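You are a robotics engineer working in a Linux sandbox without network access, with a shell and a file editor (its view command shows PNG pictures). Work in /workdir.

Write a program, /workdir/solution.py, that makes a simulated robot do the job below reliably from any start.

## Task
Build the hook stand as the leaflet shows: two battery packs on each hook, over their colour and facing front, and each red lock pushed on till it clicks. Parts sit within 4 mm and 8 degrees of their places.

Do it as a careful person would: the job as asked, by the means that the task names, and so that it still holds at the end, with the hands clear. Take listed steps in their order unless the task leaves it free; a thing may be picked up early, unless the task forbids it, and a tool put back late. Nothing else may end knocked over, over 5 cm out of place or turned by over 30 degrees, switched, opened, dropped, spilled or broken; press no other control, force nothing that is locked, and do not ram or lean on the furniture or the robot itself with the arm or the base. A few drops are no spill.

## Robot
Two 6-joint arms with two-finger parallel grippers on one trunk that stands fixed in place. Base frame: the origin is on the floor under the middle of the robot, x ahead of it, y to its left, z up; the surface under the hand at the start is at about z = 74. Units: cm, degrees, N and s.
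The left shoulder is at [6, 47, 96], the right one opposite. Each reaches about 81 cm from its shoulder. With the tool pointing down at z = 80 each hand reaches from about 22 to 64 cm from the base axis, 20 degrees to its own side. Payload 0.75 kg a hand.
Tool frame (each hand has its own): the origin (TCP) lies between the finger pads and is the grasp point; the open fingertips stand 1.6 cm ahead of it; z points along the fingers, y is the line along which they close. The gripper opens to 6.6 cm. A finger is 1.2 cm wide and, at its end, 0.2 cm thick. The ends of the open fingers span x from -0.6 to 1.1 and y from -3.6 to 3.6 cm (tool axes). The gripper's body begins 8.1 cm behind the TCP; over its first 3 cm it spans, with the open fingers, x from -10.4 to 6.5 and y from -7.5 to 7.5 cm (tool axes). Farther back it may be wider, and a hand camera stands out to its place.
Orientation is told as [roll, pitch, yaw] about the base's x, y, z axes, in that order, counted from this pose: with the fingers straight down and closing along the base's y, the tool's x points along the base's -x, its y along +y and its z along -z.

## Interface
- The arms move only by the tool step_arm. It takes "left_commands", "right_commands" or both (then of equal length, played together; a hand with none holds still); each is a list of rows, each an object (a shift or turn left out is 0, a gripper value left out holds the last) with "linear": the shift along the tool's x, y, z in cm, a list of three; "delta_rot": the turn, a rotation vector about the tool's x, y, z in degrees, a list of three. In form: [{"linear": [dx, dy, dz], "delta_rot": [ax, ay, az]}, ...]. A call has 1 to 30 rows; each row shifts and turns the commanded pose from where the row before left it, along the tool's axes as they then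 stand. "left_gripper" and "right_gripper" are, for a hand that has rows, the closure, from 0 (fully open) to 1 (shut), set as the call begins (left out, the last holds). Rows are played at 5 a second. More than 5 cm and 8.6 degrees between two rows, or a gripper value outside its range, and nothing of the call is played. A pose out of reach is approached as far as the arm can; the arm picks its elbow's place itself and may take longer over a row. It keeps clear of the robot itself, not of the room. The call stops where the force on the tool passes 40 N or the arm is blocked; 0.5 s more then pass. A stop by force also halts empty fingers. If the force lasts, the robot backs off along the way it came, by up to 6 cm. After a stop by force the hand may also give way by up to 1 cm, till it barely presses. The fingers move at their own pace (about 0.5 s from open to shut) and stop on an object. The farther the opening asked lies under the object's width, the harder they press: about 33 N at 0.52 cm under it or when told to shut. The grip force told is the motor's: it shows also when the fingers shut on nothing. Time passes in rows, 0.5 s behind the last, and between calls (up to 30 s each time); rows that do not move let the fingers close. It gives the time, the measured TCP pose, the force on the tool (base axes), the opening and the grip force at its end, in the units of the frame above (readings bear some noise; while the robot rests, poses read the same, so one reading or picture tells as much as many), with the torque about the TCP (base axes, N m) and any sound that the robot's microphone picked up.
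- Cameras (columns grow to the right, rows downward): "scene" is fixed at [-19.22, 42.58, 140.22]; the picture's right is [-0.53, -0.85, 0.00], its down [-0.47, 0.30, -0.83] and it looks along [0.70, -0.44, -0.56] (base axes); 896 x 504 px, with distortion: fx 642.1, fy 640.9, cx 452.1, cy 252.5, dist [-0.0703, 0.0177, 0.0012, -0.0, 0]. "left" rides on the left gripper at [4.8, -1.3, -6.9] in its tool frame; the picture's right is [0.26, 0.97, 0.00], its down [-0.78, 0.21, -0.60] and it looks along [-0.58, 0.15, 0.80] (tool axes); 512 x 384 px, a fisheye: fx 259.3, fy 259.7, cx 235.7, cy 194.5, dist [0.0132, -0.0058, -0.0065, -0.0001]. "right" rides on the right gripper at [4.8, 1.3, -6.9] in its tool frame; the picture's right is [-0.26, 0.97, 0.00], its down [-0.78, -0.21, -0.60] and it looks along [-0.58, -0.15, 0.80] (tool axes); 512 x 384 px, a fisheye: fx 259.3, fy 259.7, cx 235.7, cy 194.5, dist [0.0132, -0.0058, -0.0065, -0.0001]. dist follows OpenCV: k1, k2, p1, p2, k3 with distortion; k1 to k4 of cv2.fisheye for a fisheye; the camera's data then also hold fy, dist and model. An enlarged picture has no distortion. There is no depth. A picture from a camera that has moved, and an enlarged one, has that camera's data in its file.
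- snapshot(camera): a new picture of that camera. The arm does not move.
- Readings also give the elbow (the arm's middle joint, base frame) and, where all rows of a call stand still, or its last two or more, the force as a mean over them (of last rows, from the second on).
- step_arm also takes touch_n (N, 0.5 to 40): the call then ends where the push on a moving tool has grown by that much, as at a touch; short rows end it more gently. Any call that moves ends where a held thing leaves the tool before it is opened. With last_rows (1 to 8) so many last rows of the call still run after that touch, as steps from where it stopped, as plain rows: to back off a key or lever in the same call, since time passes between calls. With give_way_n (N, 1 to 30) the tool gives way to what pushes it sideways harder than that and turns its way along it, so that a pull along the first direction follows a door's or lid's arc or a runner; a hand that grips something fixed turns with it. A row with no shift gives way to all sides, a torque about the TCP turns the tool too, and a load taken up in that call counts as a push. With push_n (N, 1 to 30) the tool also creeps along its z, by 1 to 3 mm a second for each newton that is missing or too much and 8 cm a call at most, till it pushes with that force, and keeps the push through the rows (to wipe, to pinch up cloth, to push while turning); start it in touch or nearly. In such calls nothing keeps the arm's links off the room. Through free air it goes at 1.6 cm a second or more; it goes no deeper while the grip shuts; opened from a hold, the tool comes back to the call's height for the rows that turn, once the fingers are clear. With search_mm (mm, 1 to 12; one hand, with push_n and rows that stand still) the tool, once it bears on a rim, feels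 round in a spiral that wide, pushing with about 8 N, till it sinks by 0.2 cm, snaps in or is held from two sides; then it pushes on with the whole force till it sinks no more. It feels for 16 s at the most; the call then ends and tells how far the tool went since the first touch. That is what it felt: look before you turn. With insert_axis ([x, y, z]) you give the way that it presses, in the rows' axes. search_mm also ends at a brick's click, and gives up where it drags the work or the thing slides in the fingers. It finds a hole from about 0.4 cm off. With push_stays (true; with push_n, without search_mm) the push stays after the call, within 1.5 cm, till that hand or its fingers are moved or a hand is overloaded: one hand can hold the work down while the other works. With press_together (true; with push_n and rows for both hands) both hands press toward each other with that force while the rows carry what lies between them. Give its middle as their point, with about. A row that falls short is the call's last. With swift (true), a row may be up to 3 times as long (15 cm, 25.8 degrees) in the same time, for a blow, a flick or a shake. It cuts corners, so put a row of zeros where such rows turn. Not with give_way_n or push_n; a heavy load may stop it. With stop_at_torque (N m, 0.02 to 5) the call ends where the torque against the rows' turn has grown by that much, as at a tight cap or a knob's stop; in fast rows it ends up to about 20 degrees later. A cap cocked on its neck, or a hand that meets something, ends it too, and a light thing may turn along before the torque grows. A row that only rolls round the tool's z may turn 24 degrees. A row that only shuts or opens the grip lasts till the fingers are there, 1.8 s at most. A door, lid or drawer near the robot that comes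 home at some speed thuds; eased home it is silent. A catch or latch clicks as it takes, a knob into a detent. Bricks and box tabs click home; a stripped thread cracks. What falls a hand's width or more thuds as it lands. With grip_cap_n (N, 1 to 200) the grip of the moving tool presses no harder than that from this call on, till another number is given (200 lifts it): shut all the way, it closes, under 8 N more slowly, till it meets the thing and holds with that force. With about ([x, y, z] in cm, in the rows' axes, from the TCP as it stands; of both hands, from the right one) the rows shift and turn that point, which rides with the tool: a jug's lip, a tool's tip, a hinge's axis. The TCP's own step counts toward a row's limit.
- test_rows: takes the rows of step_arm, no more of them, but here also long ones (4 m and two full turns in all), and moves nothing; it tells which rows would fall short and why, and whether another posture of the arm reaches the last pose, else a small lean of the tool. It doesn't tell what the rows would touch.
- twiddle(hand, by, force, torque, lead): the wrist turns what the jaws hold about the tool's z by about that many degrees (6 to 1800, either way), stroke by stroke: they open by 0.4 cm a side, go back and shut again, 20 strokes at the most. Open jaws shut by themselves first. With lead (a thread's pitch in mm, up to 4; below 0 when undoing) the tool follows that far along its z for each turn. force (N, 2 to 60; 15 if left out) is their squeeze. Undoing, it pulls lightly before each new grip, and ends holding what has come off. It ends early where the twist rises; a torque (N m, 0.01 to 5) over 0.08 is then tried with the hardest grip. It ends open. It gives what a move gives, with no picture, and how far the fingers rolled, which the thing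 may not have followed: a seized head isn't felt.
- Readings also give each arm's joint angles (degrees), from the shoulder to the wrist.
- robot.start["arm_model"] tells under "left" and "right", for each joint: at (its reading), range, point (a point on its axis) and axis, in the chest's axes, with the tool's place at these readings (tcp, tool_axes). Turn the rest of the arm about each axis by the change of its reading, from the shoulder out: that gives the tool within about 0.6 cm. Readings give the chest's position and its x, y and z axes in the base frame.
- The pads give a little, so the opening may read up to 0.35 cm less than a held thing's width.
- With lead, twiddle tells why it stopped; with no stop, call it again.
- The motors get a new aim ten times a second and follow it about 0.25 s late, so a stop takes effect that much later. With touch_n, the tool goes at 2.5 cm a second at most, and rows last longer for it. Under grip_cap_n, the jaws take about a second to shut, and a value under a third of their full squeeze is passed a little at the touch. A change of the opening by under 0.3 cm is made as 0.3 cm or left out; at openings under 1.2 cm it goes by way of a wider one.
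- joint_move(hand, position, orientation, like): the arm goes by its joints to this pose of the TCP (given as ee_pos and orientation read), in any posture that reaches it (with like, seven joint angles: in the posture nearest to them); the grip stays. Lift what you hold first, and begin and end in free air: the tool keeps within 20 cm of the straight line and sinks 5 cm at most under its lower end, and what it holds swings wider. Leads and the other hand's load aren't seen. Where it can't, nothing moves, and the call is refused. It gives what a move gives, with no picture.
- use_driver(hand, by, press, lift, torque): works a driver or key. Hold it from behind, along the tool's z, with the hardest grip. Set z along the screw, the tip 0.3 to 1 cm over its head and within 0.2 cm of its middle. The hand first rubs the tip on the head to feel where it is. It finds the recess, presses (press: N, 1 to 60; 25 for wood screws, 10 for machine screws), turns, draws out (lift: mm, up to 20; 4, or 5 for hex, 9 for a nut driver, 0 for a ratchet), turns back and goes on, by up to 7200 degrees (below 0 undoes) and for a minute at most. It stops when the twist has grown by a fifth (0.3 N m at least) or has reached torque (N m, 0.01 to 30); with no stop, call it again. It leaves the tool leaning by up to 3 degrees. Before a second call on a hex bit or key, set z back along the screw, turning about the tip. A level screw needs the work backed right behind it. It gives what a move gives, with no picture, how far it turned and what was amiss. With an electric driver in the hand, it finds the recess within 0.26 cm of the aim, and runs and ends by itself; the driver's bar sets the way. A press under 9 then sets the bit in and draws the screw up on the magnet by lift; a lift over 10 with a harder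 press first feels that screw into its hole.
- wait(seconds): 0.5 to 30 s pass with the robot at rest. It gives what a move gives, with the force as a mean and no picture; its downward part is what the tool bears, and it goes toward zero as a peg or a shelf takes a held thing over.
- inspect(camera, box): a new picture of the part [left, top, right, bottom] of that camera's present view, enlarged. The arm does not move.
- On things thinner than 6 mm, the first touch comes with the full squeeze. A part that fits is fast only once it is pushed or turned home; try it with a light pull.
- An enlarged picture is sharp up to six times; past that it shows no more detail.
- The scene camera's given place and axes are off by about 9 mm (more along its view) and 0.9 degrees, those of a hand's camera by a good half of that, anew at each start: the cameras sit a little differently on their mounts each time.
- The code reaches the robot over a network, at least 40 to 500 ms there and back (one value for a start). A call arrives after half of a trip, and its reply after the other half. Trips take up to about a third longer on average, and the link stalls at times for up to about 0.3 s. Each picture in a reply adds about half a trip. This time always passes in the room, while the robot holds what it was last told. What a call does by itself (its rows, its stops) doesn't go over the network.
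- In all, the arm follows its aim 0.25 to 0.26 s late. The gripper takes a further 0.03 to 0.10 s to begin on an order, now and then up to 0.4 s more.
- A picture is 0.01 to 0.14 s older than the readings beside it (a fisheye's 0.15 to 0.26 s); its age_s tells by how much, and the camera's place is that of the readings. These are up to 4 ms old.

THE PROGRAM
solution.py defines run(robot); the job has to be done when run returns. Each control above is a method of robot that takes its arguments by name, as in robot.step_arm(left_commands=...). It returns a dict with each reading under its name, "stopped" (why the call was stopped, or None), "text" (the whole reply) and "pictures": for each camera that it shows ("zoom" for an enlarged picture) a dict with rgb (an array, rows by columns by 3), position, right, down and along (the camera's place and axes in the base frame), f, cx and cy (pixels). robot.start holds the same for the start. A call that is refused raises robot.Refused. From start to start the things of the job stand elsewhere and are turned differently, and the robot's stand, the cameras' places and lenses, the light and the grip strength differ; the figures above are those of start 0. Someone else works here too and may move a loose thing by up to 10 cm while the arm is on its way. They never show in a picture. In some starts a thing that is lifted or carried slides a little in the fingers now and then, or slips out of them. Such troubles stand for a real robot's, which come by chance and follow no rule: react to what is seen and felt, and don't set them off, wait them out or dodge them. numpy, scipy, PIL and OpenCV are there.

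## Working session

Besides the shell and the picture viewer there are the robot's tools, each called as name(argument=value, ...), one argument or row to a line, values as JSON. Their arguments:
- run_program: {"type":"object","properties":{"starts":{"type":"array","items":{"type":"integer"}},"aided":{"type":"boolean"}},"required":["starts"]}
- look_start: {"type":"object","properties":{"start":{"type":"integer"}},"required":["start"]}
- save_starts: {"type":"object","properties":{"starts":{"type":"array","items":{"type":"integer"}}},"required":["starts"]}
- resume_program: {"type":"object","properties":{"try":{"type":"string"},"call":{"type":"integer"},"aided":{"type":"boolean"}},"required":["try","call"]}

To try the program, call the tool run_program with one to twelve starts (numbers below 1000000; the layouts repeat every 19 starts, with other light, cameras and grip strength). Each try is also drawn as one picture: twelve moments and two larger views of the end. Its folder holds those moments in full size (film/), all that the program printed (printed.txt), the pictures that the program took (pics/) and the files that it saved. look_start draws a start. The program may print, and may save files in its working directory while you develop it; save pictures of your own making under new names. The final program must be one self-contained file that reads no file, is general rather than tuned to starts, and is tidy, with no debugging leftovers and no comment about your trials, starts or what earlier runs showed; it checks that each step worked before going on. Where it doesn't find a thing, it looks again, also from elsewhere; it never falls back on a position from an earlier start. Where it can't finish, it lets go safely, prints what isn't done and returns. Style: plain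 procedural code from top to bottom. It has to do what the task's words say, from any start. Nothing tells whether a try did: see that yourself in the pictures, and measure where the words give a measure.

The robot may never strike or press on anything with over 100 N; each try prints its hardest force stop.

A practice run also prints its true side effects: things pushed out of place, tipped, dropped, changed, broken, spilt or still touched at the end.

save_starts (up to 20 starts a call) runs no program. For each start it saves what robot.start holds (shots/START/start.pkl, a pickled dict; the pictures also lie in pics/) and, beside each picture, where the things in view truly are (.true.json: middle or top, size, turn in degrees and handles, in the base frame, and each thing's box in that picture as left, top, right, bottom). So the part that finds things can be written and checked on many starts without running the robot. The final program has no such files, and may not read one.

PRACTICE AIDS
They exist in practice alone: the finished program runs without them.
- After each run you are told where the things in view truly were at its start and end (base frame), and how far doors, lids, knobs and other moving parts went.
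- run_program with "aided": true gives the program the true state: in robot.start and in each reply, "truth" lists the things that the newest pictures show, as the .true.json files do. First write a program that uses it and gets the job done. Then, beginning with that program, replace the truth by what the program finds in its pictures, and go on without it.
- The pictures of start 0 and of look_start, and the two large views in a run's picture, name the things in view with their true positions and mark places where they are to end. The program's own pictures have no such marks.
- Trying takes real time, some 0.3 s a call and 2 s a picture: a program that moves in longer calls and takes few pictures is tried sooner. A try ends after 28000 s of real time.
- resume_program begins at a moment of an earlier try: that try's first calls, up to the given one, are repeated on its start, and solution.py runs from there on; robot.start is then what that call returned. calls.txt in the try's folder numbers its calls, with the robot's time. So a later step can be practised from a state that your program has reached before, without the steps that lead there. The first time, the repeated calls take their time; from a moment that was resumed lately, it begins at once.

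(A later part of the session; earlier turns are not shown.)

```bash
cd /workdir/src; cat a_base.py
```

```text
"""Builds the hook stand: crossbar, four hooks, two rounds of packs, four locks.

The program keeps one estimate (a Kalman filter) of the arms' joint errors, the cameras' mounts and
the poses of all parts, and corrects it by fitting the parts' outlines to enlarged pictures.  Each
part is looked at, picked, passed to the other hand if need be, measured in the fingers, fitted and
checked.  Units are cm and degrees; poses are 4 x 4 matrices; a twist is a turn followed by a shift.
"""
import itertools

import cv2
import numpy as np
from numpy.linalg import inv, norm, solve
from scipy.spatial import ConvexHull
from scipy.spatial.transform import Rotation


# ---------------------------------------------------------------- poses

def pose(at=(0, 0, 0), turn=(0, 0, 0)):
    """The pose (or array of poses) with this origin and this rotation vector."""
    at, turn = np.broadcast_arrays(np.asarray(at, float), np.asarray(turn, float))
    T = np.tile(np.eye(4), at.shape[:-1] + (1, 1))
    if turn.any():
        R = Rotation.from_rotvec(np.radians(turn).reshape(-1, 3)).as_matrix()
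        T[..., :3, :3] = R.reshape(at.shape[:-1] + (3, 3))
    T[..., :3, 3] = at
    return T


def spin(axis, angle):
    """A turn (or array of turns) about the axis 'x', 'y' or 'z'."""
    i, j = {'x': (1, 2), 'y': (2, 0), 'z': (0, 1)}[axis]
    angle = np.radians(angle)
    T = np.tile(np.eye(4), np.shape(angle) + (1, 1))
    T[..., i, i] = T[..., j, j] = np.cos(angle)
    T[..., j, i] = np.sin(angle)
    T[..., i, j] = -np.sin(angle)
    return T


def twist(T):
    turn = Rotation.from_matrix(T[..., :3, :3]).as_rotvec(degrees=True)
    return np.concatenate([turn, T[..., :3, 3]], axis=-1)


def untwist(d):
    return pose(d[..., 3:], d[..., :3])


def adjoint(T):
    """Takes a small twist in the frame T into the frame that T is given in."""
    A = np.kron(np.eye(2), T[:3, :3])
    A[3:, :3] = np.radians(np.cross(T[:3, 3], T[:3, :3].T).T)
    return A


def carry(T, points):
    return points @ np.swapaxes(T[..., :3, :3], -1, -2) + T[..., None, :3, 3]


def unit(v):
    return v / (norm(v, axis=-1, keepdims=True) + 1e-12)


def blend(A, B, step=2.5, angle=5.0):
    """Poses on the straight way from A (left out) to B."""
    d = twist(inv(A) @ B)
    n = int(max(norm(d[3:]) / step, norm(d[:3]) / angle)) + 1
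    return A @ untwist(np.outer(np.arange(1, n + 1) / n, d))


# ---------------------------------------------------------------- the arms

SIDE = {'left': 1, 'right': -1}
OTHER = {'left': 'right', 'right': 'left'}
SHOULDER = np.array([6.0, 47.0, 96.0])
UPPER_ARM, FOREARM, HAND, ELBOW_BEND = 30.58, 30.0, 19.98, 11.25
LOWEST = np.array([-60, -70, 23, -172, 10, -172])
HIGHEST = np.array([100, 68, 160, 172, 112, 172])
REST = np.array([5.0, -25, 120, 0, 70, 0])
TOOL_DOWN = np.diag([-1.0, 1, -1])
FULL_OPENING = 6.6


def arm_frames(hand, q):
    """Shoulder, elbow and tool poses for the six joint angles q (or an array of them)."""
    s = SIDE[hand]
    shoulder = pose(SHOULDER * [1, s, 1]) @ spin('z', -s * q[..., 0]) @ spin('y', q[..., 1] + ELBOW_BEND)
    elbow = shoulder @ pose((0, 0, UPPER_ARM)) @ spin('y', q[..., 2] - ELBOW_BEND)
    wrist = spin('z', -s * q[..., 3]) @ spin('y', q[..., 4]) @ spin('z', -s * q[..., 5])
    return shoulder, elbow, elbow @ pose((0, 0, FOREARM)) @ wrist @ pose((0, 0, HAND))


def forward(hand, q):
    return arm_frames(hand, q)[2]


def inverse(hand, T):
    """Joint angles for the tool pose T; out of reach, the elbow comes out straight."""
    s = SIDE[hand]
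    x, y, z = np.moveaxis(T[..., :3, 3] - HAND * T[..., :3, 2] - SHOULDER * [1, s, 1], -1, 0)
    cosine = (x * x + y * y + z * z - UPPER_ARM ** 2 - FOREARM ** 2) / (2 * UPPER_ARM * FOREARM)
    bend = np.arccos(np.clip(cosine, -1, 1))
    lean = np.arctan2(np.hypot(x, y), z) - np.arctan2(FOREARM * np.sin(bend), UPPER_ARM + FOREARM * np.cos(bend))
    waist = np.arctan2(y, x)
    M = spin('y', -np.degrees(lean + bend)) @ spin('z', -np.degrees(waist)) @ T
    q = [-s * waist, lean, bend, -s * np.arctan2(M[..., 1, 2], M[..., 0, 2]),
         np.arccos(np.clip(M[..., 2, 2], -1, 1)), -s * np.arctan2(M[..., 2, 1], -M[..., 2, 0])]
    return np.degrees(np.stack(q, -1)) + [0, -ELBOW_BEND, ELBOW_BEND, 0, 0, 0]


def screws(hand, q):
    """The tool's twist, in its own frame, for one degree of each joint (a column each)."""
    return twist(inv(forward(hand, q)) @ forward(hand, q + np.eye(6) * 0.01)).T / 0.01


def gravity_torque(hand, q):
    """The arm's own weight on each joint, in N m."""
    _, elbow, tool = arm_frames(hand, q + np.vstack([np.zeros(6), np.eye(6) * 0.01]))
    energy = 0.0981 * (0.75 * elbow[:, 2, 3] + (0.35 * tool @ [0, 0, -HAND, 1] + 0.9 * tool @ [-1.5, 0, -11.5, 1])[:, 2])
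    return (energy[0] - energy[1:]) / np.radians(0.01)


# ---------------------------------------------------------------- shapes, made of convex solids

COLOURS = {
    'vague': (0.4, 0.4, 0.4), 'table': (0.62, 0.50, 0.33), 'board': (0.62, 0.60, 0.52), 'wood': (0.55, 0.40, 0.22),
    'dark': (0.20, 0.21, 0.23), 'black': (0.10, 0.10, 0.10), 'white': (0.72, 0.74, 0.75), 'steel': (0.45, 0.47, 0.52),
    'wire': (0.45, 0.47, 0.52), 'red': (0.65, 0.12, 0.12), 'teal': (0.15, 0.42, 0.47), 'orange': (0.75, 0.35, 0.12),
    'purple': (0.35, 0.18, 0.52), 'green': (0.28, 0.52, 0.16)}
MATERIALS = list(COLOURS)
VAGUE, TABLE = 0, 1     # these two hide and obstruct, but their edges are not used
EDGE_ERROR = np.array([{'wire': 0.06, 'steel': 0.03}.get(material, 0.02) for material in MATERIALS])
MOST_PLANES = 14


def span(half, middle=0.0):
    return middle - half, middle + half


def box(*axes):
    """All combinations of the values given for each axis: from three spans, the corners of a box."""
    return np.array(list(itertools.product(*map(np.atleast_1d, axes))), float)


def capped(x, y, z, cx, cy, cz):
    """A box with its top edges chamfered."""
    return np.vstack([box(x, y, (z[0], z[1] - cz)), box((x[0] + cx, x[1] - cx), (y[0] + cy, y[1] - cy), z[1])])


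def lathe(rings, sides):
    """A round solid along x, from (x, radius) pairs."""
    a = np.arange(sides) * 2 * np.pi / sides
    return np.vstack([np.c_[np.full(sides, x), r * np.cos(a), r * np.sin(a)] for x, r in rings])


def make_shape(solids, spacing=0.5):
    """Edges (for outlines), planes (for rays and clearances) and sample points of (material, corners) solids."""
    edges, planes, points = [], [], []
    for k, (_, corners) in enumerate(solids):
        hull = ConvexHull(corners)
        faces, face_of = np.unique(hull.equations.round(6), axis=0, return_inverse=True)
        face_of = face_of.ravel()
        for t, triangle in enumerate(hull.simplices):
            for c, neighbour in enumerate(hull.neighbors[t]):
                n1, n2 = faces[face_of[t], :3], faces[face_of[neighbour], :3]
                if face_of[t] < face_of[neighbour] and n1 @ n2 < 0.99999:
                    a, b = corners[np.delete(triangle, c)]
                    edges.append(np.r_[a, b, n1, n2, k])
                    points.append(np.linspace(a, b, int(norm(b - a) / spacing) + 2))
        if len(faces) > MOST_PLANES:
            normals = np.vstack([lathe([(0, 1)], MOST_PLANES - 2), (1, 0, 0), (-1, 0, 0)])
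            faces = np.c_[normals, -(corners @ normals.T).max(0)]
        planes.append(np.resize(faces, (MOST_PLANES, 4)))
        grid = box(*[np.linspace(lo, hi, int((hi - lo) / (2 * spacing)) + 2) for lo, hi in zip(corners.min(0), corners.max(0))])
        points.append(grid[(grid @ faces[:, :3].T + faces[:, 3]).max(1) < 1e-4])
    edges, points, planes = np.array(edges), np.vstack(points), np.array(planes)
    a, b, n1, n2, solid = *np.split(edges[:, :12], 4, axis=1), edges[:, 12].astype(int)
    crease = np.array([solids[k][0] == 'steel' for k in solid])
    for beside in (0.08 * n1 - 0.04 * n2, 0.08 * n2 - 0.04 * n1):
        crease &= ((planes[..., :3] @ ((a + b) / 2 + beside).T + planes[..., 3:]).max(1) > 0).all(0)
    return {'a': a, 'b': b, 'n1': n1, 'n2': n2, 'solid': solid, 'crease': crease, 'planes': planes,
            'corners': np.array([box(*zip(c.min(0), c.max(0))) for _, c in solids]),
            'material': np.array([MATERIALS.index(m) for m, _ in solids]),
            'points': points[np.unique(np.round(points / (0.6 * spacing)), axis=0, return_index=True)[1]]}


def resting_turns(shape):
    """Poses that lay a shape, centred, on the ground z = 0 with one face of its hull each; and those faces' areas."""
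    points = shape['points']
    hull = ConvexHull(points)
    corners = points[hull.simplices]
    faces, face_of = np.unique(hull.equations.round(4), axis=0, return_inverse=True)
    areas = np.bincount(face_of.ravel(), norm(np.cross(corners[:, 1] - corners[:, 0], corners[:, 2] - corners[:, 0]), axis=1))
    best = np.argsort(-areas)[:12]
    axes = unit(np.cross(faces[best, :3], (0, 0, -1)) + [1e-6, 0, 0])
    turns = pose(turn=axes * np.degrees(np.arccos(np.clip(-faces[best, 2:3], -1, 1))))
    turned = carry(turns, points)
    return pose(-np.c_[turned[..., :2].mean(1), turned[..., 2].min(1)]) @ turns, areas[best]


# The gripper, in the tool's frame; a finger's y counts from its pad.
FINGER_SECTIONS = [box((-0.15, 0.86), (0, 0.13), 1.6), box((-1.9, 1.81), (0.49, 2.28), -3.2),
                   box((-2.8, 2.95), (0.55, 2.85), -4.6), box((-3.1, 2.95), (0.6, 2.9), -7.7)]
FINGER_SOLIDS = [(m, np.vstack(FINGER_SECTIONS[k:k + 2])) for k, m in enumerate(('black', 'vague', 'vague'))]
FINGER = {s: make_shape([(m, corners * [1, s, 1]) for m, corners in FINGER_SOLIDS], 0.6) for s in (1, -1)}
PALM = {hand: make_shape([('vague', box((-2.6, 2.2), span(7.6), (-10.8, -7.7))),
                          ('vague', box((2.2, 6.7), span(1.1, -1.5 * s), (-9.9, -7.6))),
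                          ('vague', box((-11.2, -2.6), span(2.7), (-14.6, -9.6))),
                          ('vague', box(span(3.0), span(3.0), (-23, -10.8)))], 0.9) for hand, s in SIDE.items()}
LINK = make_shape([('vague', box(span(3.0), span(3.0), (-2, 29)))], 2.0)
TRUNK = make_shape([('vague', box((-15, 17.5), span(65), (75, 83.5)))]
                   + [('vague', box(span(8, 6), span(8, 47 * s), (83, 99))) for s in (1, -1)], 20)

# The kit.  Its frame lies on the board, x away from the robot; the leaflet gives the order of the colours.
LABELS = {'teal': 11.1, 'orange': 3.7, 'purple': -3.7, 'green': -11.1}
PACK_SLOTS = [(-18.5, 22.3, 'purple'), (-18.5, 39.5, 'orange'), (-7.5, 22.3, 'teal'), (-7.5, 39.5, 'green'),
              (-7.5, 30.9, 'purple'), (3.5, 22.3, 'green'), (3.5, 30.9, 'orange'), (3.5, 39.5, 'teal')]
RACK_PLACES = [-22.2 - 5.8 * k for k in range(4)]
BOARD_TOP = 74.8
BAR_SEAT, NOTCH_FLOOR, PEG_TIP = 14.55, 2.52, -9.0
PEG = pose((0, 0, -1.595), (0, 1.15, 0))      # a hook's peg runs along the -x of this frame
HOLE_MIDDLE, HANG_POINT = 3.38, 3.83


def finger_pair(width):
    return make_shape([(m, (corners + [0, width / 2, 0]) * [1, s, 1]) for s in (1, -1) for m, corners in FINGER_SOLIDS], 5)


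def kit_solids():
    solids = [('table', box((-29.3, 50), (-100, 60), (-4, -0.8))),
              ('board', box((-24.4, 9.45), span(42.95), (-0.8, 0))),
              ('wood', box(span(0.48, 3.5), (-42, -20), (0, 5.45))),
              ('vague', np.vstack([box((13, 38), (-26, 33), -0.8), box((22, 30), (-26, 33), 30)]))]
    for s in (1, -1):
        solids += [('vague', box(span(0.3, x + s * 1.2), span(1.9, y), (0, 2))) for x, y, _ in PACK_SLOTS]
        solids += [('vague', box(span(0.8, -13.5), span(0.2, y + s * 1.15), (0, 0.3))) for y in RACK_PLACES]
        solids += [('vague', box(span(0.25, -20 + s * 0.85), span(1, y), (0, 1))) for y in (12, -12)]
    return solids


def stand_solids():
    solids = [('dark', box((-12.43, 4.5), span(16.98), (0, 0.6)))]
    solids += [(colour, box(span(1.38, -10.67), span(2.98, y), (0.3, 0.61))) for colour, y in LABELS.items()]
    for s in (1, -1):
        post = [box(span(1), (14.6, 16.8), (0.3, BAR_SEAT)), capped(span(0.65), (16.2, 16.8), (12, 16.68), 0, 0.15, 0.22)]
        post += [capped((0.55, 1), (14.6, 16.8), (12, 16.68), 0.15, 0.15, 0.22) * [t, 1, 1] for t in (1, -1)]
        solids += [('dark', corners * [1, s, 1]) for corners in post]
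    return solids


def bar_solids():
    ends = np.r_[-16.1, np.ravel([span(1.32, y) for y in sorted(LABELS.values())]), 16.1].reshape(-1, 2)
    teeth = [('white', capped(span(0.5), y, (2.2, 3.1), 0.18, 0.18, 0.35)) for y in ends]
    return [('white', box(span(0.5), span(16.1), (0, NOTCH_FLOOR)))] + teeth


def hook_solids():
    y = span(1.2)
    peg = carry(PEG, lathe([(PEG_TIP, 0.11), (PEG_TIP + 0.25, 0.203), (-0.7, 0.203)], 12))
    clip = box((-0.88, -0.55), y, (-2.29, 0.1)), box((0.53, 0.81), y, (-1.9, 0.1)), box((-0.88, 0.81), y, (0, 0.28))
    return [('steel', corners) for corners in clip] + [('wire', peg)]


def pack_solids(colour):
    x = span(0.125)
    card = [box(x, span(2.8), (-4.75, 2.88)), box(x, span(2.8), (4.11, 4.75))]
    card += [np.vstack([box(x, (1.32, 2.8), 2.88), box(x, (0, 2.8), 4.11)]) * [1, s, 1] for s in (1, -1)]
    return [(colour, corners) for corners in card] + [('vague', box(span(0.85), span(2.25), (-4.3, 1.3)))]


def lock_solids():
    return [('red', lathe([(-1, 0.72), (-0.82, 0.9), (0.9, 0.9), (1, 0.8)], 20))]


def scenery(bodies):
    """The solids of (name, shape, pose) bodies as one table."""
    corners = np.vstack([carry(T, shape['corners']) for _, shape, T in bodies])
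    return {'planes': np.vstack([shape['planes'] @ inv(T) for _, shape, T in bodies]),
            'low': corners.min(1), 'high': corners.max(1),
            'material': np.concatenate([shape['material'] for _, shape, _ in bodies]),
            'owner': np.concatenate([[name] * len(shape['planes']) for name, shape, _ in bodies])}


def cast(scene, eye, rays, skip=None):
    """For the rays eye + t * ray: t at the first hit and the solid hit (-1: none); skip is a solid for each ray."""
    rays = np.where(np.abs(rays) < 1e-9, 1e-9, rays)
    t0, t1 = (scene['low'] - eye) / rays[:, None], (scene['high'] - eye) / rays[:, None]
    near = np.maximum(np.minimum(t0, t1).max(2), 0) < np.maximum(t0, t1).min(2)
    if skip is not None:
        near[np.arange(len(rays)), skip] = False
    r, s = np.nonzero(near)
    slope = np.einsum('npk,nk->np', scene['planes'][s, :, :3], rays[r])
    t = -(scene['planes'] @ np.r_[eye, 1])[s] / np.where(slope == 0, 1e-12, slope)
    enter, leave = np.where(slope < 0, t, -np.inf).max(1), np.where(slope < 0, np.inf, t).min(1)
    hits = np.full(near.shape, np.inf)
    hits[r, s] = np.where((enter > 0) & (enter < leave), enter, np.inf)
    first = hits.min(1)
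    return first, np.where(np.isfinite(first), hits.argmin(1), -1)


def clearance(scene, points, margin=0.0, most=2.0):
    """For each set of points (sets x points x 3), its least distance from the scenery, less the points' margins."""
    least = np.full(len(points), most)
    margin = np.broadcast_to(margin, points.shape[1])
    far = most + margin.max()
    low, high = points.min(1)[:, None] - far, points.max(1)[:, None] + far
    near = ((low < scene['high']) & (high > scene['low'])).all(2)
    for s in np.nonzero(near.any(0))[0]:
        sets = np.nonzero(near[:, s])[0]
        inside = True
        for k in range(3):
            inside = inside & (np.abs(points[sets, :, k] - (scene['low'][s, k] + scene['high'][s, k]) / 2)
                               < far + (scene['high'][s, k] - scene['low'][s, k]) / 2)
        i, j = np.nonzero(inside)
        gaps = (scene['planes'][s, :, :3] @ points[sets[i], j].T + scene['planes'][s, :, 3:]).max(0)
        np.minimum.at(least, sets[i], gaps - margin[j])
    return least
```

```bash
cd /workdir/src; cat b_vision.py
```

```text
# ---------------------------------------------------------------- the estimate
#
# w['nodes'] is a tree of frames.  Each node has six errors in the filter, whose covariance is w['P']:
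# for an arm its joints' zero errors, for a camera or a thing a twist in its own frame.

def tool_reading(reply, hand):
    T = pose(reply[hand + '_ee_pos'])
    T[:3, :3] = Rotation.from_euler('xyz', reply[hand + '_orientation'], degrees=True).as_matrix() @ TOOL_DOWN
    return T


def camera_reading(picture):
    T = pose(picture['position'])
    T[:3, :3] = Rotation.from_matrix(np.c_[picture['right'], picture['down'], picture['along']]).as_matrix()
    return T


def take_readings(w, reply):
    w['heard'] += str(reply.get('heard', ''))
    for hand in SIDE:
        arm = w['nodes'][hand]
        arm['tool'] = tool_reading(reply, hand)
        arm['width'] = reply[hand + '_gripper_width']
        before = arm.get('q')
        arm['q'] = np.delete(reply[hand + '_joint angles'], 2)
        if before is not None:
            travel = np.minimum(np.abs(arm['q'] - before).sum() / 60, 1)
            w['P'][arm['slot'], arm['slot']] += travel * np.diag([0.04, 0.04, 0.04, 0.08, 0.08, 0.08]) ** 2
        exact = inverse(hand, arm['tool'])
        if np.abs(exact - arm['q']).max() < 0.4:
            arm['q'] = exact


def add_node(w, name, spread, **fields):
    n = len(w['P'])
    w['P'] = np.pad(w['P'], (0, 6))
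    w['P'][n:, n:] = np.diag(np.square(spread))
    w['nodes'][name] = dict(fields, slot=slice(n, n + 6))


def frame(w, name):
    """A node's pose in the base frame, and how that pose's twist (in base axes) follows from the filter's errors."""
    if name is None:
        return np.eye(4), np.zeros((6, len(w['P'])))
    node = w['nodes'][name]
    T, J = frame(w, node['parent'])
    if name in SIDE:
        T = forward(name, node['q'] + node['zero']) @ inv(forward(name, node['q'])) @ node['tool']
        J[:, node['slot']] = adjoint(T) @ screws(name, node['q'] + node['zero'])
    else:
        T = T @ node['T']
        J[:, node['slot']] = adjoint(T)
    return T, J


def where(w, name, seen_from=None):
    return inv(frame(w, seen_from)[0]) @ frame(w, name)[0]


def relative(w, name, seen_from):
    """The pose of a node in another's frame, and how its twist (in its own axes) follows from the filter's errors."""
    (A, JA), (B, JB) = frame(w, seen_from), frame(w, name)
    return inv(A) @ B, adjoint(inv(B)) @ (JB - JA)


def correct(w, H, information, pull):
    """Kalman update by a measurement of H @ errors, given as its information matrix and vector."""
    gain = w['P'] @ H.T @ inv(np.eye(len(H)) + information @ H @ w['P'] @ H.T)
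    errors = gain @ pull
    w['P'] -= gain @ information @ H @ w['P']
    w['P'] = (w['P'] + w['P'].T) / 2
    for name, node in w['nodes'].items():
        if name in SIDE:
            node['zero'] = node['zero'] + errors[node['slot']]
        else:
            node['T'] = node['T'] @ untwist(errors[node['slot']])


def covariance(node, spread, about):
    """Of a thing that moves by this spread in its parent's axes, turning about a point of its own."""
    A = adjoint(pose(about) @ inv(pose(-node['T'][:3, 3]) @ node['T']))
    return A @ np.diag(np.square(spread)) @ A.T


def loosen(w, name, spread, about=(0, 0, 0)):
    node = w['nodes'][name]
    w['P'][node['slot'], node['slot']] += covariance(node, spread, about)


def mishap(w, name):
    """The covariance of a thing's pose after a slide in the fingers or a nudge."""
    node = w['nodes'][name]
    if node['parent'] in SIDE:
        return covariance(node, (3, 9, 3, 0.5, 0.05, 0.5), w['nodes'][node['parent']]['grasp']['point'])
    if name == 'stand':
        return covariance(node, (0.05, 0.05, 3, 0.6, 0.6, 0.01), (0, 0, 0))
    spread = {'kit': (1, 1, 5, 0.6, 0.6, 0.05), 'stand': (1, 1, 0.3, 0.05, 0.2, 0.6), 'crossbar': (3, 3, 3, 0.1, 0.4, 0.4)}
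    return covariance(node, spread.get(node['parent'], (3, 3, 5, 0.5, 0.1, 0.1)), (0, 0, 0))


def attach(w, name, parent):
    """From now on the thing moves with another parent."""
    node = w['nodes'][name]
    T, H = relative(w, name, parent)
    F = np.eye(len(w['P']))
    F[node['slot']] = H
    w['P'] = F @ w['P'] @ F.T
    node.update(parent=parent, T=T)


def put(w, name, parent, T, spread):
    """Forgets what was known of a thing's pose and sets it anew."""
    node = w['nodes'][name]
    w['P'][node['slot']] = 0
    w['P'][:, node['slot']] = 0
    node.update(parent=parent, T=T)
    loosen(w, name, spread)


def gripper_bodies(hand, T, width):
    return [(hand, FINGER[s], T @ pose((0, s * width / 2, 0))) for s in (1, -1)] + [(hand, PALM[hand], T)]


def arm_bodies(w, hand):
    arm = w['nodes'][hand]
    shoulder, elbow, _ = arm_frames(hand, arm['q'] + arm['zero'])
    return gripper_bodies(hand, where(w, hand), arm['width']) + [(hand, LINK, shoulder), (hand, LINK, elbow)]


def is_lost(w, name):
    return name is not None and (w['nodes'][name].get('lost', False) or is_lost(w, w['nodes'][name]['parent']))


def thing_bodies(w, leave_out=()):
    return [(name, node['shape'], where(w, name)) for name, node in w['nodes'].items()
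            if 'shape' in node and not is_lost(w, name) and name not in leave_out]


def all_bodies(w):
    return thing_bodies(w) + arm_bodies(w, 'left') + arm_bodies(w, 'right')


# ---------------------------------------------------------------- fitting outlines to pictures

def tint(rgb):
    """Two colour ratios and the (played down) brightness, all as logarithms."""
    log = np.log(rgb + np.float32(0.04))
    return np.stack([log[..., 0] - log[..., 1], log[..., 2] - log[..., 1], 0.35 * log.mean(-1)], -1)


TINTS = tint(np.array(list(COLOURS.values())))


def project(picture, points):
    return points[..., :2] / np.maximum(points[..., 2:], 1e-3) * picture['f'] + picture['centre']


def pixels(image, at):
    at = at.astype(np.float32)
    return cv2.remap(image, at[..., 0], at[..., 1], cv2.INTER_LINEAR, borderMode=cv2.BORDER_REPLICATE)


def outline(picture, camera, scene, body, spacing):
    """Points on a body's visible outline, with outward normals (camera frame), expected contrast and likely error."""
    name, shape, T = body
    M = inv(camera) @ T
    a, b = carry(M, shape['a']), carry(M, shape['b'])
    n1, n2 = shape['n1'] @ M[:3, :3].T, shape['n2'] @ M[:3, :3].T
    facing1, facing2 = (n1 * unit(a)).sum(1), (n2 * unit(a)).sum(1)
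    crease = shape['crease'] & (np.maximum(facing1, facing2) < -0.15)
    good = ((facing1 * facing2 < 0) | crease) & (shape['material'][shape['solid']] > TABLE)
    (height, width), f, (cx, cy) = picture['image'].shape[:2], picture['f'], picture['centre']
    start, end = np.zeros(len(a)), np.ones(len(a))
    for border in ((f, 0, cx - 4), (-f, 0, width - 5 - cx), (0, f, cy - 4), (0, -f, height - 5 - cy)):
        da, db = a @ border, b @ border
        crossing = da / np.where(da == db, 1e-9, da - db)
        good &= (da > 0) | (db > 0)
        start = np.where(da < 0, np.maximum(start, crossing), start)
        end = np.where(db < 0, np.minimum(end, crossing), end)
    edge = np.nonzero(good & (end > start))[0]
    a, b = (a + start[:, None] * (b - a))[edge], (a + end[:, None] * (b - a))[edge]
    lengths = norm(project(picture, a) - project(picture, b), axis=1)
    total = np.floor(np.cumsum(lengths) / np.clip(lengths.sum() / 45, 5, spacing) + 0.5).astype(int)
    count = np.diff(total, prepend=0)
    k = np.repeat(np.arange(len(edge)), count)
    if not len(k):
        return None
    a, b, edge = a[k], b[k], edge[k]
    u = (np.arange(len(k)) - (total - count)[k] + 0.5) / count[k]
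    X = a + (u * a[:, 2] / (u * a[:, 2] + (1 - u) * b[:, 2]))[:, None] * (b - a)
    N = unit(np.cross(a, b))
    N *= np.sign((N * (n1 + n2)[edge]).sum(1))[:, None]
    beside = X + np.maximum(1.5 * X[:, 2:] / f, 0.04) * N
    own = (scene['owner'] == name).argmax() + shape['solid'][edge]
    t, hit = cast(scene, camera[:3, 3], np.vstack([X, beside]) @ camera[:3, :3].T, np.r_[own, own])
    gap = (t.reshape(2, -1) - 1) * norm(X, axis=1)
    material, behind = scene['material'][own], np.where(hit < 0, VAGUE, scene['material'][hit])[len(X):]
    keep = (gap[0] > -0.03) & (gap[1] > -0.3) & ((behind != material) | crease[edge])
    if not keep.any():
        return None
    contrast = unit(TINTS[material] - TINTS[behind]) * ((behind != VAGUE) & ~crease[edge])[:, None]
    return X[keep], N[keep], contrast[keep], EDGE_ERROR[material[keep], None]


def edges_near(picture, X, N, contrast, reach):
    """Along each outline point's normal: the distances (pixels) and merits of the five best edges within reach."""
    stride = 1 + reach // 45
    image = picture['image'] if stride == 1 else cv2.GaussianBlur(picture['image'], (0, 0), 0.7 * stride)
    at, normal = project(picture, X), unit(N[:, :2]) * stride
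    d = np.arange(-(reach // stride) - 3, reach // stride + 4)
    line = at[:, None] + d[:, None] * normal[:, None]
    profile = np.mean([pixels(image, line + s * (normal[:, None, ::-1] * [1, -1])) for s in (-3, -1, 1, 3)], 0)
    inside, outside = (profile[:, :-4] + profile[:, 1:-3]) / 2, (profile[:, 3:-1] + profile[:, 4:]) / 2
    step = norm((inside - outside) @ np.float32([[1, 0, 0.2], [-1, -1, 0.2], [0, 1, 0.2]]), axis=2)
    before, here, after = step[:, :-2], step[:, 1:-1], step[:, 2:]
    peak = (here > before) & (here >= after)
    distance = d[3:-3] + peak * 0.5 * (before - after) / np.minimum(before + after - 2 * here, -1e-9)
    change = (tint(inside) - tint(outside))[:, 1:-1]
    strength = (change ** 2).sum(2)
    agreement = np.where(contrast.any(1)[:, None], (unit(change) * contrast[:, None]).sum(2), 0.5)
    merit = peak * strength / (strength + 0.05 ** 2) * np.clip(0.4 + 0.8 * agreement, 0.1, 1)
    best = np.argsort(-merit, 1)[:, :5]
    return stride * np.take_along_axis(distance, best, 1), np.take_along_axis(merit, best, 1)


def edge_matches(view, move, root, search, reach):
    """For a view of a group that is moved by so much: its outline points' rows of the fit, or None if it is hidden."""
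    picture, camera, group, others = view
    T = group[0][2]
    bodies = [(name, shape, T @ move @ inv(T) @ B) for name, shape, B in group]
    scene = scenery(bodies + others)
    found = [o for o in (outline(picture, camera, scene, body, picture['spacing']) for body in bodies) if o]
    if sum(len(o[0]) for o in found) < 8:
        return None
    X, N, contrast, error = map(np.vstack, zip(*found))
    M, scale = inv(T @ move) @ camera, picture['f'] / X[:, 2] / norm(N[:, :2], axis=1)
    gradient = (N * scale[:, None]) @ M[:3, :3].T
    J = np.c_[np.radians(np.cross(carry(M, X), gradient)), gradient]
    reach = int(np.clip(reach or search * np.percentile(norm(J @ root, axis=1), 80) + 4, 5, 160))
    distance, merit = edges_near(picture, X, N, contrast, reach + int(2 * np.max(error[:, 0] * scale)))
    alike = ((N @ N.T > 0.9) & (norm(X[:, None] - X, axis=2) < 4)).sum(1)
    return {'J': J, 'distance': distance, 'merit': merit, 'error': error[:, 0] * scale, 'alike': alike,
            'reach': np.full(len(X), reach)}


def fit(views, prior, start=np.zeros(6), search=3.0):
    """Moves a rigid group of bodies onto the edges in some pictures.

    A view is (picture, camera's pose, the group, other bodies); the prior is the covariance of the group's twists
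    against each view's camera.  Returns those twists, the information that the edges give on them, the number of
    outline points and the share of them that lie on an edge; or None if too little of the group is in view.
    """
    moves, root = untwist(np.tile(start, (len(views), 1))), np.linalg.cholesky(prior)
    blocks, unity = np.split(np.eye(len(prior)), len(views)), np.eye(len(prior))
    random = np.random.default_rng(0)
    reaches = [None] * len(views)
    for attempt in range(6):
        rows = [edge_matches(view, move, block @ root, search, reach) for view, move, block, reach in zip(views, moves, blocks, reaches)]
        if not any(rows):
            return None
        J = np.vstack([row['J'] @ block for row, block in zip(rows, blocks) if row])
        distance, merit, error, alike, reach = (np.concatenate([row[key] for row in rows if row])
                                                for key in ('distance', 'merit', 'error', 'alike', 'reach'))
        W, share, sharp = J @ root, np.minimum((3 / alike) ** 0.5, 1), np.maximum(0.8 * error, 1.2)
        so_far = solve(root, twist(moves).ravel())
        x = random.normal(size=(min(reach.max() ** 2 // 4, 300), len(prior)))
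        x *= min(np.median(reach / norm(W, axis=1)) / 4, 1) if attempt else search / 3
        x[0] = 0
        for blur in np.geomspace(np.maximum(reach / 5, 1.25 * sharp), sharp, 4 if reach.max() < 8 else 12):
            miss = distance - (x @ W.T)[..., None]
            match = merit * np.exp(-0.5 * (miss / blur[:, None]) ** 2)
            total = match.sum(2) + 0.15
            best = np.argsort(((x + so_far) ** 2).sum(1) - np.log(total) @ share)[:max(len(x) // 2, 3)]
            x, miss, match, total = x[best], miss[best], match[best], total[best]
            inlier, off = match.sum(2) / total, (match * miss).sum(2) / total
            weight, pull = inlier * share / (2 * blur ** 2), off * share / (2 * blur ** 2)
            step = solve((W.T * weight[:, None]) @ W + unity, (pull @ W - x - so_far)[..., None])[..., 0]
            x = x + step
        moves = moves @ untwist((root @ x[0]).reshape(-1, 6))
        if reach.max() == 5 and np.abs(W @ x[0]).max() < 2.5:
            break
        reaches = [row and row['reach'][0] / 2.5 or 5 for row in rows]
    found, trust = twist(moves).ravel(), 1 / (3 + alike * error ** 2)
    information = (J.T * inlier[0] * trust) @ J
    pull = information @ (found - root @ step[0]) + (off[0] * trust) @ J
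    likely = solve(root, solve(information + inv(prior), pull))
    return {'twist': found.reshape(-1, 6), 'information': information, 'pull': pull, 'surprise': likely @ likely,
            'points': len(J), 'support': inlier[0] @ share / share.sum() / 0.87}


def measure(w, pictures, names, least_support=0.55, suspect=False):
    """Fits the named things, as one rigid group, to the pictures, and corrects the estimate if they are there.

    A suspect thing that fits badly is also tried as if it had slid or been nudged.
    """
    bodies = all_bodies(w)
    if names[0] in SIDE:
        group = [(names[0], finger_pair(w['nodes'][names[0]]['width']), where(w, names[0]))]
    else:
        group = [body for name in names for body in bodies if body[0] == name]
    others = [body for body in bodies if body[0] not in names]
    views = [(picture, where(w, picture['camera']), group, others) for picture in pictures]
    H = np.vstack([relative(w, names[0], picture['camera'])[1] for picture in pictures])
    radius = np.clip(np.ptp(group[0][1]['points'], axis=0).max() / 2, 1, 25)
    floor = np.diag(np.tile(np.repeat([np.degrees(0.03 / radius), 0.03], 3), len(views)) ** 2) * len(names) ** 0.5
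    prior = H @ w['P'] @ H.T + floor
    result = fit(views, prior)
    if suspect and result and result['points'] > 12 and (result['support'] < 0.85 or result['surprise'] > 14):
        slack, slot = mishap(w, names[0]), w['nodes'][names[0]]['slot']
        wide = prior + np.kron(np.ones((len(views), len(views))), slack)
        best, needed = None, max(result['support'] + (0.08 if result['surprise'] < 14 else 0), 0.72)
        starts = np.random.default_rng(0).multivariate_normal(np.zeros(6), slack, 12 if needed < 0.86 else 0)
        for start in [result['twist'][0], *starts]:
            moved = fit(views, wide, start, 1.5)
            if moved and moved['support'] > needed and moved['points'] > 0.7 * result['points']:
                best, needed = moved, moved['support'] + 0.02
                if needed > 0.9:
                    break
        if best:
            w['P'][slot, slot] += slack
            result = dict(best, jumped=True)
    if result and result['support'] >= least_support:
        floor = floor + np.diag(np.repeat(0.06 * norm(result['twist'].reshape(-1, 3), axis=1), 3) ** 2)
        soften = inv(np.eye(len(H)) + result['information'] @ floor)
        correct(w, H, soften @ result['information'], soften @ result['pull'])
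    return result


def lens_pixels(lens, points):
    """Where points (camera frame) lie in a camera's plain picture."""
    off_axis = norm(points[:, :2], axis=1, keepdims=True)
    angle = np.arctan2(off_axis, points[:, 2:])
    if lens['model'] != 'fisheye':
        angle = np.tan(np.minimum(angle, 1.0))
    return unit(points[:, :2]) * angle * (1 + lens['dist'][0] * angle ** 2) * lens['f'] + [lens['cx'], lens['cy']]


def take_picture(w, eye, points=None):
    """An enlarged picture of these points (base frame), or of all that the camera sees."""
    camera = eye + ' camera'
    lens = w['nodes'][camera]['lens']
    size = np.array(lens['rgb'].shape[1::-1])
    low, high = (np.zeros(2), size) if eye == 'scene' else (np.array([40, 0]), np.array([430, 330]))
    if points is not None:
        points = carry(inv(where(w, camera)), points)
        at = np.clip(lens_pixels(lens, points), low, high)
        margin = 6 + lens['f'] / norm(points, axis=1).mean()
        middle, half = (at.min(0) + at.max(0)) / 2, max(np.ptp(at, axis=0).max() / 2 + margin, 45)
        low, high = np.maximum(middle - half, low), np.minimum(middle + half, high)
    zoom = w['robot'].inspect(camera=eye, box=[int(v) for v in (*low, *high)])['pictures']['zoom']
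    return {'camera': camera, 'f': zoom['f'], 'centre': np.array([zoom['cx'], zoom['cy']]) - 0.25,
            'image': cv2.GaussianBlur(zoom['rgb'].astype(np.float32) / 255, (0, 0), 0.8),
            'spacing': 7 if points is None else 10}


def observe(w, pictures, suspects=()):
    """Corrects the estimate by all things in pictures that were taken together; returns each one's support."""
    things = [body[0] for body in thing_bodies(w)]
    for picture in pictures:
        T, H = relative(w, 'kit', picture['camera'])
        if np.sqrt(np.trace((H @ w['P'] @ H.T)[3:, 3:])) / norm(T[:3, 3]) * picture['f'] > 6:
            measure(w, [picture], [name for name in things if w['nodes'][name]['parent'] not in SIDE], 0.45)
    support = {}
    for name in sorted(things, key=lambda n: (n not in ('stand', 'kit'), n in suspects)):
        result = measure(w, pictures, [name], suspect=name in suspects or name == 'stand')
        if result:
            support[name] = result['support']
    return support
```

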